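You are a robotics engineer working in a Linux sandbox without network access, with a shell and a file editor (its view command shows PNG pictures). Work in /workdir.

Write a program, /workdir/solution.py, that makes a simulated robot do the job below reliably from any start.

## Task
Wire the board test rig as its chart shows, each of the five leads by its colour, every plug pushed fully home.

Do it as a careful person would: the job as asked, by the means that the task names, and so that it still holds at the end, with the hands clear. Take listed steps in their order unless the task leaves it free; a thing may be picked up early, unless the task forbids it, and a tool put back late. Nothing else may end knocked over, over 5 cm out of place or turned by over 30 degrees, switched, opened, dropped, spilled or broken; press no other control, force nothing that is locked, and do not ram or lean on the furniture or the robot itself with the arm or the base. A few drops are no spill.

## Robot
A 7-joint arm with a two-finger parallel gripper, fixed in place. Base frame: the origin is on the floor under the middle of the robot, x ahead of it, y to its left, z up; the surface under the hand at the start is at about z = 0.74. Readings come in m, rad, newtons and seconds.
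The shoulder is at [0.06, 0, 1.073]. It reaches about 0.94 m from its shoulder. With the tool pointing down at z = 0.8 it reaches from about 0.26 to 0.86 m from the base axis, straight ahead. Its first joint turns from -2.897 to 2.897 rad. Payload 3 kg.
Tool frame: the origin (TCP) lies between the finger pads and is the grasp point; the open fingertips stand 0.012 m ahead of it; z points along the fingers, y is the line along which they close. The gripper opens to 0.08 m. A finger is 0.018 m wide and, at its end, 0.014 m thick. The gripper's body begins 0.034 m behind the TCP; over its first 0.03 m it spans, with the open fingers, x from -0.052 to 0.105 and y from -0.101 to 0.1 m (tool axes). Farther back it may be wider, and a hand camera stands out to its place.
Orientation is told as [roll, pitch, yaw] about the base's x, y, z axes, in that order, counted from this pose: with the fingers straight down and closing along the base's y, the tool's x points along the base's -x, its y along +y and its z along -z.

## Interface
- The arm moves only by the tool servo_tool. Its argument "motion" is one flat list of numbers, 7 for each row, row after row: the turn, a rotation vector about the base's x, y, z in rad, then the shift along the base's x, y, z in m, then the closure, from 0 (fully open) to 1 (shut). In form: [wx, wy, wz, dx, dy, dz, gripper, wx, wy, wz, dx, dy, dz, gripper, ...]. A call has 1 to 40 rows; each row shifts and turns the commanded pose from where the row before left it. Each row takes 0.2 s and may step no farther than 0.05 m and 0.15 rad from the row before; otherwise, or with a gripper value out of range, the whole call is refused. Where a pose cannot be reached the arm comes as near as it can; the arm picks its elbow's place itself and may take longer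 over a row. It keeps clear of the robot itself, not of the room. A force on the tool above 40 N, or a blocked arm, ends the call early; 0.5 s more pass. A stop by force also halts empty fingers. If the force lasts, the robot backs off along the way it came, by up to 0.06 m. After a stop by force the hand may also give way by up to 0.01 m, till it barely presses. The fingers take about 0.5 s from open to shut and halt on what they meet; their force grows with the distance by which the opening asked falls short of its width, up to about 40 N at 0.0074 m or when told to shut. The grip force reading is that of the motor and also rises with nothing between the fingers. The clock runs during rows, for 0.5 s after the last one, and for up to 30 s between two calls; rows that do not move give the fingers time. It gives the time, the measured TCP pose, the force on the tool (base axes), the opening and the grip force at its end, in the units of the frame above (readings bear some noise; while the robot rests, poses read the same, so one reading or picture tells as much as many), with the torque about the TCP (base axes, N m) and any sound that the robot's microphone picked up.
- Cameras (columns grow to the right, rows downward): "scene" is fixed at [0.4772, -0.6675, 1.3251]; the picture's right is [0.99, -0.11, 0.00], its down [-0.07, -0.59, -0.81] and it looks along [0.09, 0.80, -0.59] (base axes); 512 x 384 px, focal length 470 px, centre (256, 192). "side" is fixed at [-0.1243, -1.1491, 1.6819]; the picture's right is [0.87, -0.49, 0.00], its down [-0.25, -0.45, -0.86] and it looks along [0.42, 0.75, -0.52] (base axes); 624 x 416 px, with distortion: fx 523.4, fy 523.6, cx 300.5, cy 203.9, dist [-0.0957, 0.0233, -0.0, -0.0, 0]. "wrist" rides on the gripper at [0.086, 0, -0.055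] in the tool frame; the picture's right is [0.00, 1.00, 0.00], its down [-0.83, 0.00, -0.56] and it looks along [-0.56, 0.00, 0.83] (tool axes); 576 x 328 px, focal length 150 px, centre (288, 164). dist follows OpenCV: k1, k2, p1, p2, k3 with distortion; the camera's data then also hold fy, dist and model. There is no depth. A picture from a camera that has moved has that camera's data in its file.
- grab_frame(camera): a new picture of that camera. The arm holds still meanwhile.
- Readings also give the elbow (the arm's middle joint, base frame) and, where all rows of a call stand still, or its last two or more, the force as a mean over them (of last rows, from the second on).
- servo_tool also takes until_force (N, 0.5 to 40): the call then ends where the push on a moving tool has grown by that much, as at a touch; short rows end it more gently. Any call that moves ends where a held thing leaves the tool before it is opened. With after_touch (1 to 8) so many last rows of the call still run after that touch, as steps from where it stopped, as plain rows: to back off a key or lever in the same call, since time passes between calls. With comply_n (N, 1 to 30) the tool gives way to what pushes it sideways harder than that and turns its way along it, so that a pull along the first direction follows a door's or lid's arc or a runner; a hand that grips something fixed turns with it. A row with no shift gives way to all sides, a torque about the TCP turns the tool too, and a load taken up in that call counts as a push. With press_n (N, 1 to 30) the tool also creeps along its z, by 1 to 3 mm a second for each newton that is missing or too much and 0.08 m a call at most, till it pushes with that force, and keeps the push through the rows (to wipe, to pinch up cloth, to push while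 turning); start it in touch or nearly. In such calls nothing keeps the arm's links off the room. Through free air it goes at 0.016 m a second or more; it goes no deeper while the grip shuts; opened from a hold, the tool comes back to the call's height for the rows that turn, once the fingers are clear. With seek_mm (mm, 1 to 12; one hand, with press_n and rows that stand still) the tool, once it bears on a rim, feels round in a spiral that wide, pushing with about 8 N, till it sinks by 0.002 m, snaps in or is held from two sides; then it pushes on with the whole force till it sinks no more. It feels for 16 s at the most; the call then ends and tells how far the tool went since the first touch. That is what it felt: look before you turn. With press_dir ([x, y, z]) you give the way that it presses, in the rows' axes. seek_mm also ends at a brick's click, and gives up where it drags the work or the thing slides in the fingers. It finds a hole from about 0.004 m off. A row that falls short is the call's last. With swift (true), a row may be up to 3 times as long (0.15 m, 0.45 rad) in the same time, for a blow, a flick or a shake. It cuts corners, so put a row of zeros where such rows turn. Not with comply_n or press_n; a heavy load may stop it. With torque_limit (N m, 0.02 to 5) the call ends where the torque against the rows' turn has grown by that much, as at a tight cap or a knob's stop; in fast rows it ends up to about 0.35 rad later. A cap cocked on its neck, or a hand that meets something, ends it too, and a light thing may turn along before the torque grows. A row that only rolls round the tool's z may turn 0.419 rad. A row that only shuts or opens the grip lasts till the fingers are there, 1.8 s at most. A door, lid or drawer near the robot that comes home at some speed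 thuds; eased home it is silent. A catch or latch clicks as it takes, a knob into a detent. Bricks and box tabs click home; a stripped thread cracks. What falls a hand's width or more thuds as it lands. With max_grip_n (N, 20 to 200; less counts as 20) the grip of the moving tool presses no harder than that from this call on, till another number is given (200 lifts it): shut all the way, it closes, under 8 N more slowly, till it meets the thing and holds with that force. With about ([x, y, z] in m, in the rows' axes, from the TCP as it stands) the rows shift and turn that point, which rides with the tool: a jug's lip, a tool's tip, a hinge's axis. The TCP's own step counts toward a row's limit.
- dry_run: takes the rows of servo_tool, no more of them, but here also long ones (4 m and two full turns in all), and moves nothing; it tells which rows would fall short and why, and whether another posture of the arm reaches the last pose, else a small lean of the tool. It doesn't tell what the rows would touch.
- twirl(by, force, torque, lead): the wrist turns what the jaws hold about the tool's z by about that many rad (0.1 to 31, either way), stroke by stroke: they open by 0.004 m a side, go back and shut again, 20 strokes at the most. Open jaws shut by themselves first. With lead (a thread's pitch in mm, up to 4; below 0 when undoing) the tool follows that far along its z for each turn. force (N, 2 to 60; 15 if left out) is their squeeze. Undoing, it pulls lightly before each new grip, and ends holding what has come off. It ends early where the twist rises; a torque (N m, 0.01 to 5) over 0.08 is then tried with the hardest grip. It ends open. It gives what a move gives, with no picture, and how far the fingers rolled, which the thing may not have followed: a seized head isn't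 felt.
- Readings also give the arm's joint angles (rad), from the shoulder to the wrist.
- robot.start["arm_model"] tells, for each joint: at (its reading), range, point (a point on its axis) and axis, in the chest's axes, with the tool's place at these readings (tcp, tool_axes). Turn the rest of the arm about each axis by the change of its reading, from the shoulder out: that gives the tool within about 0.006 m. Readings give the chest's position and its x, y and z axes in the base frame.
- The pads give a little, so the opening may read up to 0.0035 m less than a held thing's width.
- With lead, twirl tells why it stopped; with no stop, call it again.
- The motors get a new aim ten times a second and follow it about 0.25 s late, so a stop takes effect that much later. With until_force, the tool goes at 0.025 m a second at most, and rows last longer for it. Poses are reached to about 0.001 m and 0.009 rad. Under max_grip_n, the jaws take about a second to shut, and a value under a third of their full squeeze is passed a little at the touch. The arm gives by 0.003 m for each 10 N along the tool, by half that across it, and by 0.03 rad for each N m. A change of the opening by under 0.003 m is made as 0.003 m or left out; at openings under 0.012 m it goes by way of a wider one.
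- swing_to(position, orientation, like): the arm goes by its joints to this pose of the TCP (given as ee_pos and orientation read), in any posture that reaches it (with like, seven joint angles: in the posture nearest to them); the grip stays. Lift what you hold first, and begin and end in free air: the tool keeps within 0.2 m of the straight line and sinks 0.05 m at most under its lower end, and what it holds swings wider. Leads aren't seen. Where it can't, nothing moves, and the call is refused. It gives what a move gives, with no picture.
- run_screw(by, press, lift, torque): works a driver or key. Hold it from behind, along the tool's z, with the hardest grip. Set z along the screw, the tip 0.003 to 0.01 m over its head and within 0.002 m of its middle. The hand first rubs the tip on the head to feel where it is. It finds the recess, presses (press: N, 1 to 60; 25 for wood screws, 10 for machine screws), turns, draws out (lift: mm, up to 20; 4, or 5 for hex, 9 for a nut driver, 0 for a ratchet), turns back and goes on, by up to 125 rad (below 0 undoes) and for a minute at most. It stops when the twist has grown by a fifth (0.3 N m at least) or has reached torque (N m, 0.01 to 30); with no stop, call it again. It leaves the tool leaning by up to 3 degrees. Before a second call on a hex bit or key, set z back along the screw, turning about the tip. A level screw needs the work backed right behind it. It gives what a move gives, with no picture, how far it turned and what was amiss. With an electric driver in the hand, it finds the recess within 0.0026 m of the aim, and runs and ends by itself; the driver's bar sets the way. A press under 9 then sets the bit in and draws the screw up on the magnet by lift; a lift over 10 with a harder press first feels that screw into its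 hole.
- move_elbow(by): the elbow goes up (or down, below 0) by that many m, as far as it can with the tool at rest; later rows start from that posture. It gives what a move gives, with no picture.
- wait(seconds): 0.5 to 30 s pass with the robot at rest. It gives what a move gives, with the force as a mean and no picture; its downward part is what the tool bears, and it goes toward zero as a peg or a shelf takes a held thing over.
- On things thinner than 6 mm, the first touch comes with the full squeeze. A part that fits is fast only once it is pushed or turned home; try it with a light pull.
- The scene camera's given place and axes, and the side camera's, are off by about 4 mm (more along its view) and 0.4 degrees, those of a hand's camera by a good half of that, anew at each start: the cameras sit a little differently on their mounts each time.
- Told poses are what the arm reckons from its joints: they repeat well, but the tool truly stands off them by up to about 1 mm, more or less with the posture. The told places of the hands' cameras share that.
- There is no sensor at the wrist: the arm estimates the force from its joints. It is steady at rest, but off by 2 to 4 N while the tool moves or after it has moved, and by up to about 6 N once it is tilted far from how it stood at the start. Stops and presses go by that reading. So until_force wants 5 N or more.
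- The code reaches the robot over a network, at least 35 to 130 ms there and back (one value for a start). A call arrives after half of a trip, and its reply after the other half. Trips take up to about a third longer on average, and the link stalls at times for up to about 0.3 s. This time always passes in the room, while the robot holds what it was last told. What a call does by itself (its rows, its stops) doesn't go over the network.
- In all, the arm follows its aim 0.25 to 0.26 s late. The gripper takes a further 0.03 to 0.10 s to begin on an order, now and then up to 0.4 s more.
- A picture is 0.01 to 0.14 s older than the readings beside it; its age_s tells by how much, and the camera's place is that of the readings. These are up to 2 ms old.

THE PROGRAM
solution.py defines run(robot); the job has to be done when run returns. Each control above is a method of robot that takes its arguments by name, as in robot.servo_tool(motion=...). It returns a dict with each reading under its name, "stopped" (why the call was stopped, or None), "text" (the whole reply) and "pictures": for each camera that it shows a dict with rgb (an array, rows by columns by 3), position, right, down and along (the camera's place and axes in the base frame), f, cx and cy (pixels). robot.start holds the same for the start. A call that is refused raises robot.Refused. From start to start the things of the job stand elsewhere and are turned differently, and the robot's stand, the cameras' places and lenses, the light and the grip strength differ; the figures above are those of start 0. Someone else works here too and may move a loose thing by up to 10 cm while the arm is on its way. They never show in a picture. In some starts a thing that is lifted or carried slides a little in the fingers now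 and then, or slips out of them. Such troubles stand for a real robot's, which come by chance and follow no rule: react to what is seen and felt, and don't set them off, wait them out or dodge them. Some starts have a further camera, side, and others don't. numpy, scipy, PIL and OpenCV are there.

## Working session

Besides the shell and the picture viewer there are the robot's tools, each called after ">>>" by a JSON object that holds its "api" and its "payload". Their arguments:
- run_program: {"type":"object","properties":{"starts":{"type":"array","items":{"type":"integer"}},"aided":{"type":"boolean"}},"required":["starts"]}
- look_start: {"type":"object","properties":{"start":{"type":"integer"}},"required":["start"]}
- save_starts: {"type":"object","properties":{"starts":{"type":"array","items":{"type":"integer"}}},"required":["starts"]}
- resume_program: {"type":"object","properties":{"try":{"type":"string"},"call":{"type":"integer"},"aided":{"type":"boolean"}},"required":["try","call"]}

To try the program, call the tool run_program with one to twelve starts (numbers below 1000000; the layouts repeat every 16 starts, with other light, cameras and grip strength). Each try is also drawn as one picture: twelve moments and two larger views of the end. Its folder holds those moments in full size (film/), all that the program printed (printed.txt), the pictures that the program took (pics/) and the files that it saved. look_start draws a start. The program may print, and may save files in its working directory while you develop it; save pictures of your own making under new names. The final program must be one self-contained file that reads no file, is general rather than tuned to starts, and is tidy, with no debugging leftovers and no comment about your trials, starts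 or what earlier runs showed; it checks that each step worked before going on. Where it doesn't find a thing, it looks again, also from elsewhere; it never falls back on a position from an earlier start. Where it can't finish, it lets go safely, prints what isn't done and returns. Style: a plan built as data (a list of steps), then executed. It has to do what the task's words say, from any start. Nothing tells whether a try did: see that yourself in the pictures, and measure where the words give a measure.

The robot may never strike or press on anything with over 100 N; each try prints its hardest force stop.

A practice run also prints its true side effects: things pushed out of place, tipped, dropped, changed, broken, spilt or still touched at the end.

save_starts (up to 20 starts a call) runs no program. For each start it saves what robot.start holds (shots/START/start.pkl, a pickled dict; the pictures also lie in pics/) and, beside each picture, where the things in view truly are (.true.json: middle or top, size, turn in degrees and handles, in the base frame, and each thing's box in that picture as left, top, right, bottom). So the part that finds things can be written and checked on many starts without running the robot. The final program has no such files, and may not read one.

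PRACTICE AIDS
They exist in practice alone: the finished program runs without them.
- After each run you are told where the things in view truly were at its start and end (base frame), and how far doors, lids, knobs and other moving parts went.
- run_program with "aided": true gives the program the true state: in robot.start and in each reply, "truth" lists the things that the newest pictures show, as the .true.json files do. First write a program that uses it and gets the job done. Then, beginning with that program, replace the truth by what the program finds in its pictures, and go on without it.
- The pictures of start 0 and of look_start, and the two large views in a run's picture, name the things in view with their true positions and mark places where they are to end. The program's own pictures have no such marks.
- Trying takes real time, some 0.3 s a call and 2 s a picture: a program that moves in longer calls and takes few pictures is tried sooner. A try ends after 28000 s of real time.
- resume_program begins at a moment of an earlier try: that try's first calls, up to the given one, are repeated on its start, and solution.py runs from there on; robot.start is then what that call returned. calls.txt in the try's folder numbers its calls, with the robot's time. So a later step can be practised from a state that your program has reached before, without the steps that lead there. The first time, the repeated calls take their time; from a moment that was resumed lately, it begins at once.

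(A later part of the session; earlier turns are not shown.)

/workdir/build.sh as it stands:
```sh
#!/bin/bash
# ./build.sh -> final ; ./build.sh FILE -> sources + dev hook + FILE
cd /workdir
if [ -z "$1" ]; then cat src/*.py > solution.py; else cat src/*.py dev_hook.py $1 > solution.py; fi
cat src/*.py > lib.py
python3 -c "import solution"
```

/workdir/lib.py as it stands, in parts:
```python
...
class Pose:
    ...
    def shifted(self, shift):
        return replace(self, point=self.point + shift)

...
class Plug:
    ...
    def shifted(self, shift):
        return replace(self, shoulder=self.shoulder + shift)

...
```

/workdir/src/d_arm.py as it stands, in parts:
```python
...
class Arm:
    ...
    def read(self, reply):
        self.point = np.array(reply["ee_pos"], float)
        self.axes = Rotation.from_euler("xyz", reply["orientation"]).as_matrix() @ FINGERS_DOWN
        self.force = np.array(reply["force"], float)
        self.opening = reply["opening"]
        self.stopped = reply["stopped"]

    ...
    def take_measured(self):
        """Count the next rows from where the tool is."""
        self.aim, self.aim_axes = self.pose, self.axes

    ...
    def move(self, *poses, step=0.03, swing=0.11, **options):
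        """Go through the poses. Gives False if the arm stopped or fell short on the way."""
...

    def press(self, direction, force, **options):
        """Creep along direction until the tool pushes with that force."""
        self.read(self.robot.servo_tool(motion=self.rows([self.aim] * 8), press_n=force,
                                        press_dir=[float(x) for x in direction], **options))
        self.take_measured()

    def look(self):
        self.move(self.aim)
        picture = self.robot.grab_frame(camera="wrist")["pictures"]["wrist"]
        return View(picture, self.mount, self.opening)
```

```bash
cd /workdir; cat src/f_plugs.py src/g_eyes.py
```

```text
# ---------------------------------------------------------------- seeing plugs

WORK_AREA = Box(np.zeros(3), np.eye(3), np.array([-0.40, -0.62, -0.002]), np.array([0.16, 0.42, 0.0]))
EDGE_BLUR = 0.55


def chroma(rgb):
    """Hue and saturation as one complex number."""
    red, green, blue = np.moveaxis(np.asarray(rgb, np.float32), -1, 0)
    return ((red - green) + 1j * (green - blue)) / (np.maximum(np.maximum(red, green), blue) + 15)


class Picture:
    """A view with what is known of the room: where it shows the bench, and how each lead's colour stands out."""

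    def __init__(self, view, room):
        self.view = view
        rows, columns = view.room.shape
        pixels = np.stack(np.meshgrid(np.arange(0.5, columns, 2), np.arange(0.5, rows, 2)), -1)
        rays = view.ray(pixels)

        def full_size(mask):
            return cv2.resize(mask.astype(np.uint8), (columns, rows), interpolation=cv2.INTER_NEAREST) > 0

        hits = [box.is_hit(view.place, rays, 0.003) for box in room.fixtures]
        area = replace(WORK_AREA, origin=room.row.foot, axes=room.row.axes).is_hit(view.place, rays, 0.0)
        self.off_chart = full_size(area & ~hits[0]) & (view.room > 0)
        self.bench = full_size(area & ~np.any(hits, axis=0)) & (view.room > 0)
        self.chroma = chroma(cv2.GaussianBlur(view.rgb, (0, 0), 0.4))
        self.light = view.rgb.mean(axis=2)
        self.likenesses = {}

    @cached_property
    def bench_light(self):
        """How bright the bare bench would be at each pixel."""
        shown = self.bench & (np.abs(self.chroma) < 0.15)
        light = self.light
        for band in (0.45, 0.2, 0.12):
            weight = shown.astype(np.float32)
            sums = sum(share * cv2.GaussianBlur(np.dstack([light * weight, weight])[::2, ::2], (0, 0), blur)
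                       for share, blur in ((1.0, 6), (0.01, 20)))
            level = cv2.resize((sums[..., 0] + 1e-5 * GREY[0]) / (sums[..., 1] + 1e-5), light.shape[::-1])
            shown &= np.abs(light / level - 1) < band
        return level

    def likeness(self, lead):
        """For each pixel how much it looks like the lead (0 to 1), and whether that can be told there."""
        if lead.name not in self.likenesses:
            plain = np.clip((0.3 - np.abs(self.chroma)) / 0.15, 0, 1)
            if lead.colour == DARK:
                level = 0.9 * self.bench_light
                found = (level - self.light) / (0.62 * level) * plain, self.bench
            elif lead.colour == WHITE:
                level = self.bench_light
                rise = np.clip(self.view.brightest - level, 0.14 * level, 0.45 * level)
                found = (self.light - level) / rise * plain, self.bench
            else:
                share = self.chroma / chroma(lead.colour)
                found = share.real * np.clip((0.45 - np.abs(np.angle(share))) / 0.15, 0, 1), self.off_chart
            self.likenesses[lead.name] = np.clip(found[0], 0, 1.1).astype(np.float32), found[1]
        return self.likenesses[lead.name]

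    def any_of(self, leads):
        names = tuple(lead.name for lead in leads)
        if names not in self.likenesses:
            self.likenesses[names] = np.max([np.multiply(*self.likeness(CHART[name])) for name in names], axis=0)
        return self.likenesses[names]


def sweep(pictures, lead, points):
    """How much the points look like the lead in all the pictures that show them; 0 if fewer than two do."""
    total, least, count = 0.0, 1.0, 0
    for picture in pictures:
        likeness, known = picture.likeness(lead)
        shown = picture.view.sample(known.astype(np.float32), points) > 0.7
        value = picture.view.sample(likeness, points)
        total, least, count = total + value * shown, np.minimum(least, np.where(shown, value, 1.0)), count + shown
    return np.where(count >= 2, (total / np.maximum(count, 1) + least) / 2, 0.0).astype(np.float32)


def bar_filter(angle, cell):
    """A filter that answers to a plug's body lying at that angle from the rows' axis, and not to a cable."""
    rows, columns = np.meshgrid(*[span(-18, 18, cell)] * 2, indexing="ij")
    along = np.abs(rows * math.cos(angle) + columns * math.sin(angle))
    across = np.abs(columns * math.cos(angle) - rows * math.sin(angle))
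    core, edges, flanks = across < 2.5, (across >= 2.5) & (across < 6), (across > 9) & (across < 13)
    parts = [(part & (along < 11)).astype(np.float32) for part in (core, edges, flanks)]
    return sum(weight * part / part.sum() for weight, part in zip((0.2, 0.8, -0.5), parts))


def thick_spots(pictures, lead, room, count=5):
    """The likeliest places of the lead's plugs, each as (middle, bearing of its length)."""
    cell, angles = 2.0, np.radians(np.arange(0, 180, 15))
    rows, columns = (span(low / MM, high / MM, cell) * MM for low, high in zip(WORK_AREA.low[:2], WORK_AREA.high[:2]))
    back, left, _ = room.row.axes.T
    filters = [bar_filter(angle, cell) for angle in angles]
    spots = []
    for height in (0.007, 0.017, 0.028, 0.04, 0.052, 0.065, 0.08):
        points = plane(room.row.foot + UP * height, back, left, rows, columns)
        image = sweep(pictures, lead, points)
        answers = np.array([cv2.filter2D(image, -1, kernel) for kernel in filters])
        best = answers.max(axis=0)
        for cell_at in map(tuple, np.argwhere((best > 0.25) & (best == ndimage.maximum_filter(best, 9)))):
            spots.append((best[cell_at], points[cell_at], room.row.yaw + angles[answers[:, cell_at[0], cell_at[1]].argmax()]))
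    kept = []
    for _, middle, yaw in sorted(spots, key=lambda spot: -spot[0]):
        if all(np.linalg.norm((middle - other) * (1, 1, 0.5)) > 0.018 for other, _ in kept):
            kept.append((middle, yaw))
    return kept[:count]


def soft_quads(pixels, quads):
    """How much each of the convex quadrangles covers each pixel, with blurred edges."""
    sides = np.roll(quads, -1, axis=1) - quads
    normals = sides[..., ::-1] * (-1, 1) / (np.linalg.norm(sides, axis=-1, keepdims=True) + 1e-9)
    normals *= np.sign(np.einsum("qd,qd->q", quads[:, 2] - quads[:, 0], normals[:, 0]) + 1e-12)[:, None, None]
    inside = normals @ pixels.T - np.einsum("qsd,qsd->qs", normals, quads)[..., None]
    steps = 0.5 + 0.5 * np.tanh(inside / (2 * EDGE_BLUR))
    return np.maximum(steps[:, :2] + steps[:, 2:] - 1, 0).prod(axis=1)


def plug_parts(plug, view, pixels):
    """How much the body's three visible faces, the cable's end and the pin cover each pixel, and the faces' normals."""
    length, width, height = plug.kind.body
    half, middle = np.array([length, width, height]) / 2, np.array([-length / 2, 0.0, 0.0])
    eye = (view.place - plug.shoulder) @ plug.axes
    facing = np.diag(np.where(eye > middle, 1.0, -1.0))
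    ring = np.array([(-1, -1), (-1, 1), (1, 1), (1, -1)])
    quads = [middle + (facing[k] + ring @ np.eye(3)[[k - 1, k - 2]]) * half for k in range(3)]
    shown = [abs(eye[k] - middle[k]) > half[k] for k in range(3)]
    across = unit([0.0, eye[2], -eye[1]])
    pin = np.abs(across[1:]) @ plug.kind.pin[1:] / 2 if plug.kind.name != "banana" else plug.kind.pin[1] / 2
    for (near, wide), (far, narrow) in (((-length, 0.003), (-length - 0.008, 0.0025)),
                                        ((-length - 0.008, 0.0019), (-length - 0.02, 0.0019)),
                                        ((0.0, pin), (plug.kind.pin[0], pin))):
        quads.append([across * radius + (x, 0, 0)
                      for x, radius in ((near, -wide), (near, wide), (far, narrow), (far, -narrow))])
    cover = soft_quads(pixels, view.project(plug.shoulder + np.array(quads) @ plug.axes.T))
    faces = cover[:3] * np.array(shown)[:, None]
    free = np.maximum(1 - faces.sum(axis=0), 0)
    return np.vstack([faces, (cover[3] + cover[4]) * free, cover[5] * free]), facing @ plug.axes.T


class Evidence:
    """The pixels round a plug in some pictures, and how well a pose of the plug explains them."""

    def __init__(self, pictures, lead, plug, radius=0.014):
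        self.lead, self.patches = lead, []
        for picture in pictures:
            view = picture.view
            likeness, known = picture.likeness(lead)
            mask = np.zeros(known.shape, np.uint8)
            for point in (plug.middle + plug.axes[:, 0] * ahead for ahead in np.linspace(-0.021, 0.021, 8)):
                depth = (point - view.place) @ view.axes[2]
                if depth > 0.03:
                    centre = tuple(int(x) for x in view.project(point).round())
                    cv2.circle(mask, centre, math.ceil(radius * view.focal / depth), 1, -1)
            hidden = picture.any_of(other for other in CHART.values() if other != lead and other.colour not in (DARK, WHITE)) > 0.6
            rows, columns = np.nonzero(mask & known & ~hidden)
            if len(rows) > 0.3 * mask.sum() > 0:
                self.patches.append((view, np.stack([columns, rows], -1).astype(float), likeness[rows, columns]))

    def misses(self, plug):
        """What is left of each pixel when every part of the plug is given the shade that suits it best."""
        left = []
        for view, pixels, values in self.patches:
            parts, normals = plug_parts(plug, view, pixels)
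            if self.lead.colour == WHITE:
                usual = np.array([*np.clip(normals[:, 2] * 1.2, 0.0, 0.9), 0.6, 0.3, 0.0])
                firmness = np.array([3.0, 3.0, 3.0, 10.0, 1.0, 30.0])
            else:
                usual, firmness = np.array([0.95, 0.95, 0.95, 0.9, 0.0, 0.0]), np.array([30.0, 30, 30, 60, 20, 30])
            parts = np.vstack([parts, 1 - parts.sum(axis=0)])
            shades = np.linalg.solve(parts @ parts.T + np.diag(firmness), parts @ values + firmness * usual)
            left += [values - shades @ parts, np.sqrt(firmness) * (shades - usual)]
        return np.concatenate(left)

    def score(self, plug):
        """The share of the pictures' variation that this pose explains."""
        total = sum(((values - values.mean()) ** 2).sum() for _, _, values in self.patches)
        return 1 - (self.misses(plug) ** 2).sum() / max(total, 1.0) if self.patches else -1.0

    def fit(self, make, start, leeway):
        """The best plug make(x) for numbers x near start; leeway tells how far each may stray."""
        def residuals(x):
            return np.concatenate([self.misses(make(start + x * leeway)), 0.5 * x])

        if not self.patches:
            return make(start)
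        found = least_squares(residuals, np.zeros(len(start)), loss="soft_l1", f_scale=0.25, max_nfev=25,
                              ftol=1e-4, xtol=1e-3)
        return make(start + found.x * leeway)


def fit_free(evidence, plug):
    """The pose near this one that explains the evidence best."""
    return evidence.fit(lambda x: Plug.about(plug.kind, x[:3], *x[3:]),
                        np.array([*plug.middle, plug.yaw, plug.dip, plug.roll]), np.array([0.01] * 3 + [0.4] * 3))


def fit_lying(evidence, plug, table):
    """The same for a plug that lies flat on the bench."""
    height = table + plug.kind.body[2] / 2
    return evidence.fit(lambda x: Plug.about(plug.kind, (x[0], x[1], height), x[2]),
                        np.array([*plug.middle[:2], plug.yaw]), np.array([0.01, 0.01, 0.4]))


def read_plug(evidence, guesses, table):
    """The best fit from any of the guesses, flat on the bench if that serves as well. Gives (score, plug)."""
    free = max((fit_free(evidence, guess) for guess in guesses), key=evidence.score)
    lying = max((fit_lying(evidence, replace(free, kind=kind), table) for kind in {guess.kind for guess in guesses}),
                key=evidence.score)
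    plug = lying if evidence.score(lying) > evidence.score(free) - 0.025 else free
    plug = replace(plug, roll=wrap(2 * plug.roll) / 2)
    if plug.kind.name == "banana":
        plug = replace(plug, roll=wrap(4 * plug.roll) / 4)
    return evidence.score(plug), plug


def identify(pictures, lead, guess, kinds, table):
    """The best reading of a guessed plug, of any of the kinds and either way round. Gives (score, plug)."""
    plug = fit_free(Evidence(pictures, lead, guess, 0.017), guess)
    guesses = [Plug.about(kind, plug.middle, *angles) for kind in kinds
               for angles in ((plug.yaw, plug.dip), (plug.yaw + math.pi, -plug.dip))]
    return read_plug(Evidence(pictures, lead, plug), guesses, table)


OVERVIEWS = (
    [((-80, left, 0), 0, 22) for left in (-390, -230, -70, 90)],
    [((depth, left, 0), side, 25) for left, side in ((-420, 40), (-220, -30), (-20, 30), (200, -30))
     for depth in (-20, -230)])


class Eyes:
    """Finds plugs with the wrist camera, and remembers the newest pictures of the bench."""

    def __init__(self, arm, room):
        self.arm, self.room = arm, room
        self.wide, self.near = [], []

    def pictures(self, sights, distance, floor):
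        """Pictures of (target, side, slant) in turn, as far as the arm can take them."""
        self.arm.width = FULL_OPENING
        views = [look_at(self.arm, self.room, target, self.room.row.yaw + rad(side), rad(slant), distance, floor)
                 for target, side, slant in sights]
        return [Picture(view, self.room) for view in views if view]

    def is_loose(self, plug):
        """Whether this is neither a plug in its socket nor a socket's coloured ring."""
        sockets = [self.room.seat((name, socket)) for name, model in INSTRUMENTS.items() for socket in model.sockets]
        return (all(np.linalg.norm(plug.middle - seat.middle) > 0.014 for seat in self.room.seated.values())
                and all(np.linalg.norm(plug.middle - seat.shoulder) > 0.011 for seat in sockets))

    def candidates(self, lead, kinds):
        readings = [identify(self.wide, lead, Plug.about(kinds[0], middle, yaw), kinds[:1], self.room.table)
                    for middle, yaw in thick_spots(self.wide, lead, self.room)]
        kept = []
        for score, plug in sorted(readings, key=lambda reading: -reading[0]):
            if score > 0.5 and self.is_loose(plug) and all(np.linalg.norm(plug.middle - other.middle) > 0.012
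                                                           for other in kept):
                kept.append(plug)
        return kept

    def find(self, lead):
        """The lead's loose plugs: the likeliest one, and the other if the same close pictures show it."""
        kinds = [self.room.seat(end).kind for end in lead.ends if end not in self.room.seated]
        for sights in OVERVIEWS:
            sights = [(self.room.row.point(place), side, slant) for place, side, slant in sights]
            if np.linalg.norm(sights[0][0] - self.arm.point) > np.linalg.norm(sights[-1][0] - self.arm.point):
                sights.reverse()
            self.wide = self.pictures(sights, 0.28, 0.19)
            guesses = self.candidates(lead, kinds)[:4]
            for first in guesses:
                group = [guess for guess in guesses if np.linalg.norm(guess.middle - first.middle) < 0.07][:len(kinds)]
                target = np.mean([guess.middle for guess in group], axis=0)
                self.near = self.pictures([(target, -45, 30), (target, 0, 8), (target, 45, 30)], 0.2, 0.12)
                pictures = self.near if len(self.near) > 1 else self.near + self.wide
                readings = [identify(pictures, lead, guess, set(kinds), self.room.table) for guess in group]
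                for score, plug in readings: self.arm.robot.note(lead, plug, f'find {score:.2f}')
                plugs = [plug for score, plug in readings if score > 0.62 and self.is_loose(plug)]
                if plugs:
                    return plugs
        raise Trouble("the plug was not found")

    def confirm(self, lead, plug):
        """Look at the plug from just above it. Gives its pose, if it still lies where it was seen."""
        picture = Picture(self.arm.look(), self.room)
        alone = Evidence([picture], lead, plug)
        self.arm.robot.note(lead, plug, f'confirm {alone.score(plug):.2f}')
        if alone.patches and alone.score(plug) < 0.4:
            raise Trouble("the plug is no longer where it was")
        score, plug = read_plug(Evidence(self.near + [picture], lead, plug), [plug], self.room.table)
        self.arm.robot.note(lead, plug, f'refit {score:.2f}')
        return plug

    def clutter(self, pictures, points):
        """Which of the points (a 2-D array) all the pictures show as taken by some lead."""
        least, count = 1.0, 0
        for picture in pictures:
            shown = picture.view.sample(picture.bench.astype(np.float32), points) > 0.7
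            value = picture.view.sample(picture.any_of(CHART.values()), points)
            least, count = np.minimum(least, np.where(shown, value, 1.0)), count + shown
        return (least > 0.45) & (count >= 2)

    def in_fingers_way(self, plug, hold):
        """How many square millimetres of other leads lie where the fingers would come down and close."""
        pose = hold.pose_for(plug)
        ahead, left = heading(pose.yaw), pose.axes[:, 1]
        corners = pose.point + np.array([(x, 0, z) for x in (-0.009, 0.009) for z in (0.012, -0.02)]) @ pose.axes.T
        lowest = corners[corners[:, 2].argmin()]
        beside = span(plug.kind.body[1] / 2 + 0.003, jaw_width(plug.kind) / 2 + 0.015, MM)
        area = 0
        for height in (0.002, 0.007, 0.014, 0.024):
            rise = self.room.table + height + 0.003 - lowest[2]
            if rise > 0:
                level = [(corner - pose.point) @ ahead for corner in corners if corner[2] < lowest[2] + rise]
                along = span(min(level) - min(rise, 0.005), max(level) + min(rise, 0.005), MM)
                origin = np.array([*pose.point[:2], self.room.table + height])
                points = plane(origin, ahead, left, along, np.concatenate([-beside, beside]))
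                area = max(area, int(self.clutter(self.near, points).sum()))
        return area

    def bench_free(self, place, plug):
        """Whether no lead, the given plug aside, lies round this place."""
        points = plane(place.middle * (1, 1, 0) + UP * (self.room.table + 0.003), place.axes[:, 0], place.axes[:, 1],
                       span(-0.026, 0.03, 0.002), span(-0.03, 0.03, 0.002))
        others = Box.around(plug).distance(points) > 0.006
        return (self.clutter(self.wide, points) & others).sum() < 4
```

```bash
cd /workdir; cat src/h_job.py; cat dev_hook.py dev_truth.py exp_job.py dev.py show.py
```

```text
# ---------------------------------------------------------------- handling plugs

TIP_GAP = 0.0012
OVER_CABLES = 0.0045
HOVER = 0.04
PROBES = ((0, 0), (0, 1.5), (0, -1.5), (1.4, 0), (-1.4, 0), (0, 3), (0, -3), (1.4, 2), (-1.4, -2), (-1.4, 2), (1.4, -2))


def fingertip_drop(tilt):
    """How far the fingers reach below the grasp point."""
    return 0.012 * math.cos(tilt) + 0.009 * abs(math.sin(tilt))


def hold_on(kind, slope, back, tip_gap=TIP_GAP):
    """The hold (degrees, mm) that takes a lying plug with the fingertips tip_gap over the bench."""
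    tilt = rad(min(slope, 180 - slope))
    return Hold.of(rad(slope), back * MM, fingertip_drop(tilt) + tip_gap - kind.body[2] / 2)


def working_holds(kind):
    """Holds in which a plug can be pushed home, the best first."""
    if kind.name == "banana":
        return [hold_on(kind, 45, back) for back in (20, 24)]
    return [hold_on(kind, slope, back) for back in (15, 19) for slope in (180, 165)]


def shifting_holds(kind):
    """Holds that serve to lay a plug elsewhere."""
    return [hold_on(kind, slope, back, gap)
            for gap in (TIP_GAP, OVER_CABLES) for back in (14, 22, 5) for slope in (180, 0, 20, 160)]


def jaw_width(kind):
    return kind.body[1] + 0.009


def standing_off(seat, gap):
    """The plug drawn back from its seat until its tip is gap before the socket."""
    return seat.shifted(-seat.axes[:, 0] * (seat.kind.pin[0] + gap))


def approach_gap(end):
    return 0.03 if INSTRUMENTS[end[0]].size[2] > 60 else 0.015


class Wiring:
    """The steps of the job."""

    def __init__(self, robot):
        self.arm = Arm(robot)
        self.room = self.eyes = None

    def survey(self):
        self.room = survey(self.arm)
        self.eyes = Eyes(self.arm, self.room)

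    # planning

    def grasp_fits(self, plug, hold):
        pose = hold.pose_for(plug)
        return min(self.room.clearance(pose.shifted(UP * rise), jaw_width(plug.kind)) for rise in (0, HOVER)) > 0.003

    def way_to_grasp(self, plug, hold):
        grasp = hold.pose_for(plug)
        way = self.room.route(self.arm.aim, grasp.shifted(UP * HOVER), jaw_width(plug.kind), 0.15)
        return way + [grasp] if way and self.arm.can_reach(*way, grasp) else None

    def seats_for(self, end, hold):
        """Poses for the plug in its socket that leave the hand room, the best first."""
        upright = self.room.seat(end).dip > 0
        rated = []
        for swivel in np.radians((0, 15, -15, 30, -30, 45, -45, 60, -60) if upright else (0,)):
            seat = self.room.seat(end, swivel)
            gap = min(self.room.clearance(hold.pose_for(plug), seat.kind.body[1] + 0.005)
                      for plug in (seat, standing_off(seat, 0.01)))
            if gap > 0.001:
                rated.append((min(gap, 0.004) - 0.002 * abs(swivel), seat))
        return [seat for _, seat in sorted(rated, key=lambda pair: -pair[0])]

    def plan_carry(self, lead, start, hold, end, before=()):
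        """A seat and the way to it that the arm can follow from start, which it reaches by the poses before."""
        for seat in self.seats_for(end, hold):
            goal = hold.pose_for(standing_off(seat, approach_gap(end)))
            far = np.linalg.norm(goal.point - start.point) > 0.25 and lead.length > 0.4 and seat.dip > 0
            way = self.room.route(start, goal, seat.kind.body[1], 0.16 if far else 0.04, cargo_points(hold, seat.kind))
            if way and self.arm.can_reach(*before, *way, hold.pose_for(seat.shifted(seat.axes[:, 0] * 0.012))):
                return seat, way
        return None

    def working_grasp(self, lead, plugs, ends):
        """A plug, a hold in which it can be both picked up and pushed home, and its socket; or None."""
        for end, plug in itertools.product(ends, plugs):
            for hold in working_holds(plug.kind) if plug.kind == self.room.seat(end).kind else ():
                if not self.grasp_fits(plug, hold): print('      nofit'); continue
                c = self.eyes.in_fingers_way(plug, hold)
                if c >= 10: print('      clutter', c); continue
                way = self.way_to_grasp(plug, hold)
                if way and self.plan_carry(lead, way[-1], hold, end, way):
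                    return plug, hold, end
                print('      noreach', bool(way))
        return None

    def shifting_grasp(self, plugs):
        """The plug and hold that meet the least of other leads."""
        rated = []
        for plug in plugs:
            for rank, hold in enumerate(shifting_holds(plug.kind)):
                if self.grasp_fits(plug, hold):
                    pose = hold.pose_for(plug)
                    twist = max(0.0, abs(pose.yaw - bearing(pose.point) - rad(45)) - rad(90))
                    rated.append((self.eyes.in_fingers_way(plug, hold) + 0.6 * rank + 5 * twist, plug, hold))
        for c, plug, hold in sorted(rated, key=lambda entry: entry[0]):
            if self.way_to_grasp(plug, hold):
                print('    shift grasp', round(c), round(math.degrees(hold.slope)), hold.shoulder * 1000)
                return plug, hold
        raise Trouble("the plug lies where the fingers cannot take it")

    def is_handy(self, place):
        """Whether a plug that lies there can be picked up for its socket."""
        pose = working_holds(place.kind)[0].pose_for(place)
        outward = math.cos(pose.yaw - bearing(pose.point)) * math.sin(pose.tilt)
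        wrist = np.linalg.norm(pose.point[:2]) - 0.2 * outward
        return (abs(pose.yaw - bearing(pose.point) - rad(45)) < rad(125) and 0.42 < wrist < 0.78
                and self.room.gap(pose.point + HAND_BODY @ pose.axes.T) > 0.025)

    def parking_places(self, lead, plug, near):
        """Poses on the free bench in which the plug could be picked up for its socket, the nearest first."""
        anchors = [self.room.seated[end].point(-0.06) for end in lead.ends if end in self.room.seated]
        rated = []
        for depth, left, swing in itertools.product(range(-270, -80, 30), range(-480, 331, 30), range(-150, 181, 30)):
            middle = self.room.row.point((depth, left, 0)) + UP * plug.kind.body[2] / 2
            rear = middle - heading(plug.yaw + rad(swing)) * 0.05
            stretch = max((np.linalg.norm(rear - anchor) - (lead.length - 0.1) for anchor in anchors), default=-1.0)
            if stretch < 0:
                cost = 0.5 * np.linalg.norm(middle - plug.middle) + np.linalg.norm(middle - near) + 0.001 * abs(swing)
                rated.append((cost, middle, plug.yaw + rad(swing)))
        for _, middle, yaw in sorted(rated, key=lambda entry: entry[0]):
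            place = Plug.about(plug.kind, middle, yaw)
            if self.is_handy(place) and self.eyes.bench_free(place, plug):
                yield place

    # skills

    def pick_up(self, lead, plug, hold):
        """Grip the plug. Gives how it sits in the fingers, and whether they reach far enough down its sides."""
        arm, kind = self.arm, plug.kind
        way = self.way_to_grasp(plug, hold)
        if not way:
            raise Trouble("there is no way to the plug")
        arm.width = jaw_width(kind) + 0.004 * abs(math.sin(2 * plug.roll))
        arm.go(*way[:-1])
        arm.robot.tag = 'hover ' + lead.name
        plug = self.eyes.confirm(lead, plug)
        grasp = hold.pose_for(plug)
        grasp = grasp.shifted(UP * max(0.0, self.room.table + TIP_GAP - fingertips(grasp)))
        arm.go(grasp.shifted(UP * HOVER))
        arm.go(grasp.shifted(UP * 0.015), step=0.01)
        arm.settle(grasp.shifted(UP * 0.008))
        deep = True
        if fingertips(grasp) < self.room.table + 0.003:
            arm.move(grasp.shifted(-UP * 0.007), step=0.002, until_force=5)
            print('    touch', round((fingertips(arm.pose) - self.room.table) * 1000, 1))
            deep = fingertips(arm.pose) < self.room.table + 0.0025
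            grasp = grasp.at_height(arm.point[2] + TIP_GAP - 0.0004)
        elif not arm.move(grasp, step=0.002, until_force=6):
            grasp, deep = grasp.at_height(arm.point[2] + 0.001), False
        if fingertips(grasp) > plug.middle[2] + kind.body[2] / 2 - 0.002:
            raise Trouble("the fingers did not get down beside the plug")
        arm.settle(grasp)
        arm.grip(0.0)
        print('    grip', arm.opening, arm.robot.last['grip_force'])
        if abs(arm.opening - kind.body[1]) > 0.0015:
            raise Trouble("the fingers did not close on the plug alone")
        return Hold(arm.axes.T @ (plug.shoulder - arm.point) * (1, 0, 1), hold.slope), deep

    def let_go(self, retreat):
        self.arm.grip(self.arm.opening + 0.006)
        self.arm.go(self.arm.aim.shifted(retreat * 0.03), step=0.008)
        self.arm.go(self.arm.aim.shifted(retreat * 0.03 + UP * 0.02), step=0.015)

    def lay_down(self, lead, plug, hold, near):
        """Lay the held plug on a free place of the bench from which it can be taken for its socket."""
        arm, start = self.arm, self.arm.aim
        for place in itertools.islice(self.parking_places(lead, plug, near), 60):
            goal = replace(hold.pose_for(place), yaw=start.yaw + place.yaw - plug.yaw)
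            goal = goal.shifted(UP * max(0.0, self.room.table + TIP_GAP - fingertips(goal)))
            if self.room.clearance(goal, jaw_width(plug.kind)) < 0.003:
                continue
            way = self.room.route(start, goal.shifted(UP * 0.01), arm.opening, 0.05, cargo_points(hold, plug.kind))
            if way and arm.can_reach(*way, goal):
                print('    aside', ((place.middle - self.room.row.foot) @ self.room.row.axes * 1000).round(), round(math.degrees(place.yaw - plug.yaw)))
                arm.go(*way, step=0.015, swing=0.08)
                arm.move(goal, step=0.004, until_force=6)
                return self.let_go(UP)
        raise Trouble("there is no free place to lay the plug")

    def press_in(self, seat, hold):
        """Push the plug along the socket's axis. Gives how far its pin is in."""
        arm, along, pin = self.arm, seat.axes[:, 0], seat.kind.pin[0]
        home, idle = hold.pose_for(seat).point, arm.force
        log = []
        for _ in range(25):
            depth, force = pin - (home - arm.point) @ along, (idle - arm.force) @ along
            log.append(f'{depth * 1000:.1f}:{force:.0f}')
            wanted = 21 if depth > pin - 0.0015 or depth < 0.002 else 30
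            if force > wanted or depth > pin + 0.003:
                break
            stride = np.clip((wanted + 2 - force) / 3000, 0.0007, 0.003)
            if not arm.move(arm.aim.shifted(along * stride)):
                break
        print('    push', ' '.join(log), '| side', ((arm.point - home) @ seat.axes * 1000).round(1)[1:], ((arm.force - idle) @ seat.axes).round()[1:])
        return depth

    def push_home(self, seat, hold):
        """Feel for the socket and push the plug home."""
        for left, above in PROBES:
            trial = seat.shifted(seat.axes @ (0.0, left * MM, above * MM))
            self.arm.settle(hold.pose_for(standing_off(trial, 0.003)))
            depth = self.press_in(trial, hold)
            if abs(depth - seat.kind.pin[0]) < 0.002:
                self.arm.take_measured()
                self.arm.move(self.arm.aim.shifted((self.arm.aim.point - self.arm.point)))
                return
            if depth > seat.kind.pin[0]:
                break
            self.arm.go(hold.pose_for(standing_off(trial, 0.003)), step=0.005)
        self.arm.go(hold.pose_for(standing_off(seat, 0.012)), step=0.005)
        raise Trouble("the plug did not go in")

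    # steps

    def connect(self, lead, ends):
        """Push one of the lead's loose plugs home in one of these sockets."""
        ends = [end for end in ends if end not in self.room.seated]
        sockets = self.room.seat(ends[0])
        near = self.room.row.point((-130, ((sockets.shoulder - self.room.row.foot) @ self.room.row.axes)[1] / MM, 0))
        for _ in range(5):
            self.arm.robot.tag = 'find ' + lead.name
            plugs = self.eyes.find(lead)
            working = self.working_grasp(lead, plugs, ends)
            plug, hold, end = working or (*self.shifting_grasp(plugs), None)
            hold, deep = self.pick_up(lead, plug, hold)
            carry = working and deep and self.plan_carry(lead, self.arm.aim, hold, end)
            if carry:
                seat, way = carry
                self.arm.go(*way, step=0.015, swing=0.08)
                self.arm.robot.tag = 'hand ' + lead.name; self.arm.look()
                self.arm.robot.note(lead, hold.plug_at(self.arm.pose, plug.kind), f'in hand {self.arm.opening} {end} swivel {math.degrees(wrap(2 * (seat.yaw - self.room.row.yaw)) / 2):.0f}')
                self.push_home(seat, hold)
                self.room.seated[end] = seat
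                self.arm.robot.tag = 'pushed ' + lead.name; self.arm.look()
                self.arm.robot.note(lead, seat, 'seated')
                return self.let_go(-self.arm.axes[:, 2])
            self.lay_down(lead, plug, hold, near)
        raise Trouble("the plug does not stay where it can be taken")

    def set_aside(self, lead, place):
        """Lay the lead's loose plug near this place (mm, in the row's axes), out of the other leads' way."""
        self.arm.robot.tag = 'find ' + lead.name
        plug, hold = self.shifting_grasp(self.eyes.find(lead))
        hold, _ = self.pick_up(lead, plug, hold)
        self.lay_down(lead, plug, hold, self.room.row.point(place))


def fingertips(pose):
    """The height of the fingers' lowest edge."""
    return pose.point[2] - fingertip_drop(pose.tilt)


import pickle as _pk, time as _time
np.set_printoptions(precision=4,suppress=True,linewidth=200)
class _Spy:
    def __init__(s,r): s._r=r; s.start=r.start; s.Refused=r.Refused; s.n=0; s.last=r.start; s.truth=r.start.get('truth'); s.tag=''
    def __getattr__(s,k):
        f=getattr(s._r,k)
        def g(**a):
            d=f(**a)
            if k=='grab_frame':
                s.truth=d.get('truth'); P=d['pictures'][a['camera']]
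                _pk.dump(dict(P=P,p=s.last['ee_pos'],ori=s.last['orientation'],o=s.last['opening'],q=s.last['joint angles'],truth=s.truth,tag=s.tag,t=s.last['clock']),open(f'v{s.n:03d}.pkl','wb')); s.n+=1
            elif 'ee_pos' in d:
                s.last=d
                if d['stopped'] and 'as much as was asked' not in d['stopped']: print('    [stop]',d['clock'],d['stopped'][:90])
            return d
        return g

def truth_plugs(truth,lead):
    out=[]
    for t in truth or ():
        if t['name'].startswith(lead.name) and 'plug' in t['name']:
            kind=PLUG_KINDS['banana' if 'banana' in t['name'] else 'wide' if 'wide' in t['name'] else 'small']
            p=Plug(kind,np.array(t['centre']),rad(t['yaw']+90),rad(90-t['tilt']))
            out.append(p.shifted(p.axes[:,0]*(kind.body[0]+0.008-kind.pin[0])/2))
    return out
def centre(p): return p.point((p.kind.pin[0]-p.kind.body[0]-0.008)/2)
def _note(s,lead,p,txt):
    T=truth_plugs(s.truth,lead); row=s.w.room.row; out=''
    if T:
        t=min(T,key=lambda t:np.linalg.norm(centre(t)-centre(p)))
        out=f"true-est {((centre(t)-centre(p))@p.axes*1000).round(1).tolist()} yaw {math.degrees(wrap(t.yaw-p.yaw)):.0f} dip {math.degrees(t.dip):.0f}{'' if t.kind==p.kind else ' KIND'}"
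    print(f"    {txt} {p.kind.name} {((p.middle-row.foot)@row.axes*1000).round().astype(int).tolist()} y{math.degrees(wrap(p.yaw-row.yaw)):.0f} d{math.degrees(p.dip):.0f} r{math.degrees(p.roll):.0f} #{s.n-1}",out)

_Spy.note=_note
def run(robot):
    robot=_Spy(robot); w=robot.w=Wiring(robot); t0=_time.time()
    try:
        w.survey(); m=w.room.row
        _pk.dump(({n:(p.foot,p.yaw) for n,p in w.room.placements.items()},w.arm.mount),open('rig.pkl','wb'))
        print('RIG',m.foot,round(math.degrees(m.yaw),1),w.arm.mount*1000,robot.n,robot.last['clock'])
        C=CHART
        for f,name,arg in (('connect','black',C['black'].ends[:1]),('set_aside','black',(-150,290,0)),('connect','blue',C['blue'].ends),('connect','blue',C['blue'].ends),('connect','white',C['white'].ends),('connect','white',C['white'].ends),
              ('connect','red',C['red'].ends[:1]),('connect','red',C['red'].ends[1:]),('connect','yellow',C['yellow'].ends[1:]),('connect','yellow',C['yellow'].ends[:1]),('connect','black',C['black'].ends[1:])):
            for k in range(3):
                print(f,name,robot.last['clock'],round(_time.time()-t0))
                try:
                    getattr(w,f)(C[name],arg); break
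                except Trouble as e:
                    print('  TROUBLE',e); w.arm.grip(0.025); w.arm.move(w.arm.aim.shifted(UP*0.06))
        w.arm.move(w.arm.aim.at_height(1.0))
        print('DONE',len(w.room.seated),robot.last['clock'],round(_time.time()-t0))
    except Exception:
        import traceback; print(traceback.format_exc())
    print('.'+' '*1500+'.')
from tools import *
import lib, glob, math
from lib import *
def rig(run):
    pl,mount=L(f'runs/{run}/rig.pkl'); return Room({n:Placement(*p) for n,p in pl.items()}),mount
def view(run,k,mount):
    d=L(f'runs/{run}/v{k:03d}.pkl'); v=View(d['P'],mount,d['o']); v.d=d; return v
def u8(rgb): return np.clip(rgb,0,255).astype(np.uint8)[...,::-1].copy()
import time
exec(open('dev_truth.py').read().split('def run')[0].split('\n',1)[1] if False else open('dev_truth.py').read())
def tags(run):
    out={}
    for f in sorted(glob.glob(f'runs/{run}/v*.pkl')): out.setdefault(L(f)['tag'],[]).append(int(f[-7:-4]))
    return out
def err(p,T):
    t=min(T,key=lambda t:np.linalg.norm(t.middle-p.middle))
    c=lambda q:q.point((q.kind.pin[0]-q.kind.body[0])/2)
    return t,((p.shoulder-t.shoulder)@t.axes*1000).round(1),round(math.degrees(wrap(p.yaw-t.yaw)),1)
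def draw(im,v,p,col=(0,255,0),s=1,o=(0,0)):
    L_,w,h=p.kind.body
    for z in (h/2,):
        q=np.array([p.point(a,b,z) for a,b in ((0,-w/2),(0,w/2),(-L_,w/2),(-L_,-w/2))])
        cv2.polylines(im,[(((v.project(q)-o+0.5)*s-0.5)*16).astype(np.int32)],True,col,1,cv2.LINE_AA,4)
    cv2.polylines(im,[(((v.project(np.array([p.point(0),p.point(p.kind.pin[0])]))-o+0.5)*s-0.5)*16).astype(np.int32)],False,col,1,cv2.LINE_AA,4)
import sys,glob
from tools import *
# show.py RUN list | show.py RUN scale cols n1 n2 ...
run=sys.argv[1]
if sys.argv[2]=='list':
    last=None
    for f in sorted(glob.glob(f'runs/{run}/v*.pkl')):
        d=L(f)
        if d['tag']!=last: print(f[-7:-4],d['tag'],round(d['t']),end=' | ')
        last=d['tag']
else:
    sc=float(sys.argv[2]); ims=[]
    for k in sys.argv[4:]:
        im=bgr(f'runs/{run}/v{int(k):03d}.pkl')
        if sc>1: 
            w=int(288/sc);h=int(150/sc); im=im[max(0,150-h):150+h,288-w:288+w]; im=up(im,sc)
        else: im=im[:290].copy()
        cv2.putText(im,k,(3,18),0,0.6,(0,255,0),2); ims.append(im)
    mont(ims,int(sys.argv[3]),'v/m.png')
```

```bash
cd /workdir; python3 - <<'E'
import re
s=open('src/h_job.py').read()
s=s.replace("""                self.arm.take_measured()
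                self.arm.move(self.arm.aim.shifted((self.arm.aim.point - self.arm.point)))
                return
""","""                self.arm.move(replace(self.arm.aim, point=self.arm.point))
                return
""")
s=s.replace("""        ends = [end for end in ends if end not in self.room.seated]
        sockets =""","""        ends = [end for end in ends if end not in self.room.seated]
        if not ends:
            return
        sockets =""")
open('src/h_job.py','w').write(s)
s=open('src/d_arm.py').read()
a=s.index("    def press(self"); b=s.index("    def look(self")
s=s[:a]+s[b:]
open('src/d_arm.py','w').write(s)
E
cat dev_truth.py exp_job.py > exp.py; ./build.sh exp.py
```

```text
(no output)
```

>>> {"api": "run_program", "payload": {"starts": [0], "aided": true}}

```text
start 0: the program ran to its end; ended at 1114 s after 1023 calls; force stops 0; side effects: none; picture: runs/014_start0/film.png
truly, at the start (base frame, m): red test lead middle [0.512, 0.359, 0.743]; red banana plug middle [0.489, 0.262, 0.746], turned 179.0 degrees; red banana plug middle [0.531, 0.261, 0.746], turned 179.0 degrees; yellow test lead middle [0.467, 0.023, 0.743]; yellow banana plug middle [0.458, 0.128, 0.746], turned -7.0 degrees; yellow banana plug middle [0.5, 0.123, 0.746], turned -7.0 degrees; black test lead middle [0.59, 0.277, 0.742]; black banana plug middle [0.601, 0.125, 0.746], turned -168.0 degrees; black banana plug middle [0.642, 0.134, 0.746], turned -168.0 degrees; white usb lead middle [0.462, -0.226, 0.742]; white wide usb plug middle [0.474, -0.129, 0.744], turned -20.0 degrees; white small usb plug middle [0.514, -0.144, 0.744], turned -20.0 degrees; blue usb lead middle [0.569, -0.185, 0.742]; blue wide usb plug middle [0.583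, -0.085, 0.744], turned -20.0 degrees; blue small usb plug middle [0.622, -0.099, 0.744], turned -20.0 degrees
truly, at the end (base frame, m): red test lead middle [0.635, 0.248, 0.799]; red banana plug middle [0.684, 0.302, 0.766], turned -90.0 degrees; red banana plug middle [0.683, 0.219, 0.787], turned 91.0 degrees; yellow test lead middle [0.69, 0.114, 0.792]; yellow banana plug middle [0.691, 0.078, 0.779], turned 89.0 degrees; yellow banana plug middle [0.683, 0.19, 0.787], turned 44.0 degrees; black test lead middle [0.612, 0.339, 0.746]; black banana plug middle [0.684, 0.378, 0.766], turned -90.0 degrees; black banana plug middle [0.641, 0.138, 0.746], turned -169.0 degrees; white usb lead middle [0.585, -0.2, 0.747]; white wide usb plug middle [0.673, -0.235, 0.754], turned -90.0 degrees; white small usb plug middle [0.672, -0.157, 0.753], turned -90.0 degrees; blue usb lead middle [0.597, -0.147, 0.745]; blue wide usb plug middle [0.673, -0.113, 0.753], turned -90.0 degrees; blue small usb plug middle [0.674, -0.082, 0.744], turned -33.0 degrees
.6, -0.3, 1.4] yaw -179 dip 0
    touch 0.1
    grip 0.0112 40.5
    in hand 0.0112 ('meter', 'COM') swivel 45 banana [16, 1, 79] y-135 d90 r0 #163 true-est [1.4, 0.4, 0.9] yaw -91 dip 89
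    push -2.9:0 0.5:-0 2.1:1 4.0:6 7.7:5 8.5:8 9.4:14 13.9:12 13.9:16 13.9:21 14.0:23 | side [-0.6 -0.4] [-3. -2.]
    seated banana [17, 0, 50] y-135 d90 r0 #164 true-est [0.6, 0.0, 0.4] yaw -91 dip 89
connect black 1011.7 356
    find 0.91 banana [-26, -48, 6] y-79 d0 r0 #171 true-est [1.6, -0.0, 0.4] yaw -0 dip 0
      nofit
      nofit
  TROUBLE the plug lies where the fingers cannot take it
connect black 1046.2 369
    find 0.90 banana [-26, -48, 6] y-79 d0 r0 #178 true-est [1.9, -0.1, 0.4] yaw -0 dip 0
      nofit
      nofit
  TROUBLE the plug lies where the fingers cannot take it
connect black 1079.4 380
    find 0.91 banana [-26, -48, 6] y-79 d0 r0 #185 true-est [1.4, -0.0, 0.4] yaw -0 dip 0
      nofit
      nofit
  TROUBLE the plug lies where the fingers cannot take it
DONE 8 1113.7 392
.                                                                                                                                                                                                                                                                                                                                                                                                                                                                                                                                                                                                                                                                                                                                                                                                                                                                                                                                                                                                                                                                                                                                                                                                                                                                                                                                                                                                                                                                                                                                                            .
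```

```bash
cd /workdir; cut -c1-210 runs/014_start0/printed.txt | head -230
```

```text
RIG [0.6662 0.1903 0.7401] -0.0 [-0.9605 -0.0017 -0.8299 -0.0636  4.6333 -0.1173] 19 85.2
connect black 85.2 22
    find 0.93 banana [-66, -61, 6] y-78 d0 r0 #25 true-est [1.2, 0.2, 0.4] yaw -0 dip 0
    find 0.90 banana [-25, -52, 6] y-78 d0 r0 #25 true-est [1.3, -0.4, 0.4] yaw -0 dip 0
      nofit
      nofit
      nofit
      nofit
    shift grasp 1 0 [14.    0.    7.65]
    confirm 0.89 banana [-66, -61, 6] y-78 d0 r0 #26 true-est [1.2, 0.2, 0.4] yaw -0 dip 0
    refit 0.92 banana [-66, -61, 6] y-78 d0 r0 #26 true-est [1.3, 0.2, 0.4] yaw -0 dip 0
    touch 0.3
    grip 0.0112 40.0
    aside [-150.   30.    6.] 0
    find 0.92 banana [-156, 21, 6] y-81 d0 r0 #33 true-est [1.4, -0.4, 0.4] yaw -0 dip 0
    confirm 0.92 banana [-156, 21, 6] y-81 d0 r0 #34 true-est [1.4, -0.4, 0.4] yaw -0 dip 0
    refit 0.92 banana [-155, 21, 6] y-81 d0 r0 #34 true-est [1.0, -0.5, 0.4] yaw -0 dip 0
    touch 0.1
    grip 0.0112 39.8
    in hand 0.0112 ('supply', '-') swivel -0 banana [-30, 188, 26] y-0 d0 r0 #35 true-est [0.9, -0.5, 0.8] yaw -1 dip 0
    push -2.5:0 -0.2:1 1.6:4 4.0:6 7.1:8 7.9:12 9.4:17 13.2:12 13.3:19 13.3:21 | side [ 0.5 -1. ] [-4.  1.]
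    seated banana [15, 188, 26] y-0 d0 r0 #36 true-est [0.1, 0.9, -0.3] yaw -1 dip 0
set_aside black 211.5 67
    find 0.91 banana [-26, -48, 6] y-78 d0 r0 #43 true-est [1.0, -0.0, 0.4] yaw 0 dip 0
  TROUBLE the plug lies where the fingers cannot take it
set_aside black 249.6 78
    find 0.91 banana [-26, -48, 6] y-78 d0 r0 #50 true-est [0.9, -0.1, 0.4] yaw 0 dip 0
  TROUBLE the plug lies where the fingers cannot take it
set_aside black 283.0 88
    find 0.92 banana [-26, -49, 6] y-78 d0 r0 #57 true-est [0.8, -0.2, 0.4] yaw 0 dip 0
  TROUBLE the plug lies where the fingers cannot take it
connect blue 316.4 99
    find 0.95 wide [-84, -276, 4] y70 d0 r0 #64 true-est [0.2, 0.0, -0.2] yaw 0 dip 0
    find 0.94 small [-44, -290, 4] y69 d0 r0 #64 true-est [1.2, 0.9, 0.3] yaw 1 dip 0
      clutter 33
      clutter 35
      clutter 33
      clutter 35
    confirm 0.90 wide [-84, -276, 4] y70 d0 r0 #65 true-est [0.2, 0.0, -0.2] yaw 0 dip 0
    refit 0.93 wide [-83, -276, 4] y70 d0 r0 #65 true-est [-0.1, 0.0, -0.2] yaw 0 dip 0
    touch 0.1
    grip 0.0151 39.8
    in hand 0.0151 ('tester', 'OUT') swivel -0 wide [-18, -302, 13] y-0 d-0 r0 #66 true-est [0.6, 0.1, 0.4] yaw 0 dip 0
    push -3.2:0 -0.6:1 1.7:4 2.6:10 4.7:12 9.1:9 9.3:16 9.4:25 | side [-0.1 -0.7] [1. 5.]
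    seated wide [6, -303, 13] y-0 d0 r0 #67 true-est [-0.3, -0.0, -0.3] yaw 0 dip 0
connect blue 378.4 120
    find 0.75 small [-21, -280, 4] y44 d0 r0 #74 true-est [1.1, 0.9, 0.3] yaw -1 dip 0
      nofit
      nofit
      nofit
      nofit
  TROUBLE the plug lies where the fingers cannot take it
connect blue 412.5 132
    find 0.76 small [-21, -280, 4] y44 d0 r0 #81 true-est [1.2, 0.6, 0.3] yaw -1 dip 0
      nofit
      nofit
      nofit
      nofit
  TROUBLE the plug lies where the fingers cannot take it
connect blue 447.1 144
    find 0.76 small [-21, -280, 4] y44 d0 r0 #88 true-est [0.9, 0.7, 0.3] yaw -1 dip 0
      nofit
      nofit
      nofit
      nofit
  TROUBLE the plug lies where the fingers cannot take it
connect white 481.5 156
    find 0.93 wide [-192, -321, 4] y70 d0 r0 #95 true-est [0.1, 0.6, -0.2] yaw 0 dip 0
    find 0.86 small [-150, -335, 4] y68 d0 r0 #95 true-est [0.5, 0.5, 0.3] yaw 0 dip 0
      clutter 134
      clutter 119
      clutter 163
      clutter 134
    confirm 0.86 wide [-192, -321, 4] y70 d0 r0 #96 true-est [0.1, 0.6, -0.2] yaw 0 dip 0
    refit 0.90 wide [-192, -321, 4] y69 d0 r0 #96 true-est [0.1, 0.5, -0.2] yaw 1 dip 0
    touch 0.3
    grip 0.0151 39.4
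    in hand 0.0151 ('hub', '5V') swivel -0 wide [-18, -425, 13] y0 d0 r0 #97 true-est [-0.7, -0.1, 1.5] yaw -0 dip -1
    push -2.1:0 -0.1:-1 2.4:5 4.3:8 5.3:12 9.8:10 10.1:20 10.2:23 | side [ 0.  -1.3] [2. 3.]
    seated wide [6, -425, 14] y-0 d0 r0 #98 true-est [-0.3, 0.0, -0.3] yaw 0 dip 0
connect white 547.4 179
    find 0.91 small [-142, -335, 4] y107 d0 r0 #105 true-est [0.8, 0.1, 0.3] yaw -1 dip 0
      clutter 172
      clutter 169
      clutter 156
      clutter 166
    shift grasp 85 20 [-0.5018  0.     15.9977]
    confirm 0.89 small [-142, -335, 4] y107 d0 r0 #106 true-est [0.8, 0.1, 0.3] yaw -1 dip 0
    refit 0.90 small [-142, -334, 4] y107 d0 r0 #106 true-est [0.7, 0.1, 0.3] yaw -1 dip 0
    grip 0.0117 39.8
    aside [-120. -300.    4.] 0
    find 0.91 small [-119, -299, 8] y100 d-0 r-15 #113 true-est [1.5, 0.5, 0.7] yaw 2 dip -4
      clutter 29
      clutter 28
      clutter 30
    confirm 0.72 small [-119, -299, 8] y100 d-0 r-15 #114 true-est [1.5, 0.5, 0.7] yaw 2 dip -4
    refit 0.85 small [-120, -299, 8] y102 d-4 r-7 #114 true-est [1.6, 0.2, 0.5] yaw 0 dip -4
    grip 0.0117 40.4
    in hand 0.0117 ('tester', 'IN') swivel -0 small [-15, -346, 13] y0 d-0 r0 #115 true-est [0.9, -0.0, 0.0] yaw -0 dip 0
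    push -3.6:0 -0.7:1 0.3:8 1.9:11 5.8:9 6.0:16 6.2:25 | side [0.1 0.2] [2. 6.]
    seated small [7, -347, 13] y-0 d0 r0 #116 true-est [-0.3, -0.0, -0.3] yaw 0 dip 0
connect red 671.5 226
    find 0.96 banana [-135, 75, 6] y-91 d0 r0 #123 true-est [0.8, -0.2, 0.4] yaw -0 dip 0
    find 0.95 banana [-177, 75, 6] y-91 d0 r0 #123 true-est [0.6, -0.1, 0.4] yaw -0 dip 0
      clutter 65
      clutter 61
    confirm 0.96 banana [-177, 75, 6] y-91 d0 r0 #124 true-est [0.6, -0.1, 0.4] yaw -0 dip 0
    refit 0.96 banana [-177, 75, 6] y-91 d0 r0 #124 true-est [0.4, 0.0, 0.4] yaw -0 dip 0
    touch 0.2
    grip 0.0112 39.8
    in hand 0.0112 ('supply', '+') swivel -0 banana [-29, 111, 26] y-0 d0 r0 #125 true-est [1.0, 0.2, 0.2] yaw -1 dip 0
    push -2.0:0 -0.1:-0 2.1:3 4.1:5 7.7:8 8.4:11 9.5:15 13.4:15 13.5:22 | side [ 0.2 -0.4] [-8.  3.]
    seated banana [15, 112, 26] y-0 d0 r0 #126 true-est [0.1, -0.1, -0.3] yaw 0 dip 0
connect red 739.8 251
    find 0.95 banana [-114, 41, 6] y-114 d0 r0 #133 true-est [1.3, -0.3, 0.4] yaw -1 dip 0
      nofit
      nofit
    shift grasp 10 20 [ 9.734   0.     14.1894]
    confirm 0.92 banana [-114, 41, 6] y-114 d0 r0 #134 true-est [1.3, -0.3, 0.4] yaw -1 dip 0
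    refit 0.95 banana [-114, 41, 6] y-115 d0 r0 #134 true-est [1.5, -0.1, 0.4] yaw -0 dip 0
    touch 0.2
    grip 0.0109 40.1
    aside [-150.   30.    6.] 0
    find 0.95 banana [-148, 31, 6] y-125 d0 r0 #141 true-est [1.2, -0.5, 0.4] yaw 0 dip 0
    confirm 0.95 banana [-148, 31, 6] y-125 d0 r0 #142 true-est [1.2, -0.5, 0.4] yaw 0 dip 0
    refit 0.96 banana [-149, 31, 6] y-125 d0 r0 #142 true-est [1.0, -0.3, 0.4] yaw 0 dip 0
    touch 0.2
    grip 0.0112 40.1
    in hand 0.0112 ('meter', 'A') swivel 0 banana [16, 30, 80] y180 d90 r0 #143 true-est [0.8, -0.2, 0.4] yaw 0 dip 89
    push -3.6:0 -0.9:0 2.2:2 3.6:5 7.0:5 8.0:9 9.3:12 13.9:11 13.9:18 13.9:21 13.9:23 | side [-0.2 -0.3] [3. 1.]
    seated banana [17, 29, 50] y-180 d90 r0 #144 true-est [0.6, 0.3, 0.2] yaw 0 dip 90
connect yellow 865.4 298
    find 0.95 banana [-166, -71, 6] y83 d0 r0 #151 true-est [0.9, 0.4, 0.4] yaw 0 dip 0
    find 0.95 banana [-208, -66, 6] y83 d0 r0 #151 true-est [0.9, 0.5, 0.4] yaw -0 dip 0
      clutter 58
      clutter 58
    confirm 0.95 banana [-208, -66, 6] y83 d0 r0 #152 true-est [0.9, 0.5, 0.4] yaw -0 dip 0
    refit 0.95 banana [-208, -66, 6] y83 d0 r0 #152 true-est [0.9, 0.5, 0.4] yaw -0 dip 0
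    touch 0.4
    grip 0.0112 39.9
    in hand 0.0112 ('board', 'BAT+') swivel -0 banana [26, -113, 71] y180 d90 r0 #153 true-est [1.1, -0.6, -0.0] yaw 0 dip 89
    push -2.8:0 -0.3:1 2.5:3 4.4:6 7.3:6 8.6:10 9.8:15 13.6:11 13.7:18 13.7:23 | side [ 0.  -0.1] [1. 2.]
    seated banana [25, -112, 42] y180 d90 r0 #154 true-est [0.5, 0.4, 0.1] yaw 0 dip 90
connect yellow 941.0 325
    find 0.93 banana [-121, -62, 6] y157 d0 r0 #161 true-est [0.9, -0.1, 1.4] yaw -179 dip 0
    confirm 0.95 banana [-121, -62, 6] y157 d0 r0 #162 true-est [0.9, -0.1, 1.4] yaw -179 dip 0
    refit 0.94 banana [-121, -62, 6] y157 d0 r0 #162 true-est [0.6, -0.3, 1.4] yaw -179 dip 0
    touch 0.1
    grip 0.0112 40.5
    in hand 0.0112 ('meter', 'COM') swivel 45 banana [16, 1, 79] y-135 d90 r0 #163 true-est [1.4, 0.4, 0.9] yaw -91 dip 89
    push -2.9:0 0.5:-0 2.1:1 4.0:6 7.7:5 8.5:8 9.4:14 13.9:12 13.9:16 13.9:21 14.0:23 | side [-0.6 -0.4] [-3. -2.]
    seated banana [17, 0, 50] y-135 d90 r0 #164 true-est [0.6, 0.0, 0.4] yaw -91 dip 89
connect black 1011.7 356
    find 0.91 banana [-26, -48, 6] y-79 d0 r0 #171 true-est [1.6, -0.0, 0.4] yaw -0 dip 0
      nofit
      nofit
  TROUBLE the plug lies where the fingers cannot take it
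connect black 1046.2 369
    find 0.90 banana [-26, -48, 6] y-79 d0 r0 #178 true-est [1.9, -0.1, 0.4] yaw -0 dip 0
      nofit
      nofit
  TROUBLE the plug lies where the fingers cannot take it
connect black 1079.4 380
    find 0.91 banana [-26, -48, 6] y-79 d0 r0 #185 true-est [1.4, -0.0, 0.4] yaw -0 dip 0
      nofit
      nofit
  TROUBLE the plug lies where the fingers cannot take it
DONE 8 1113.7 392
.                                                                                                                                                                                                                 
```

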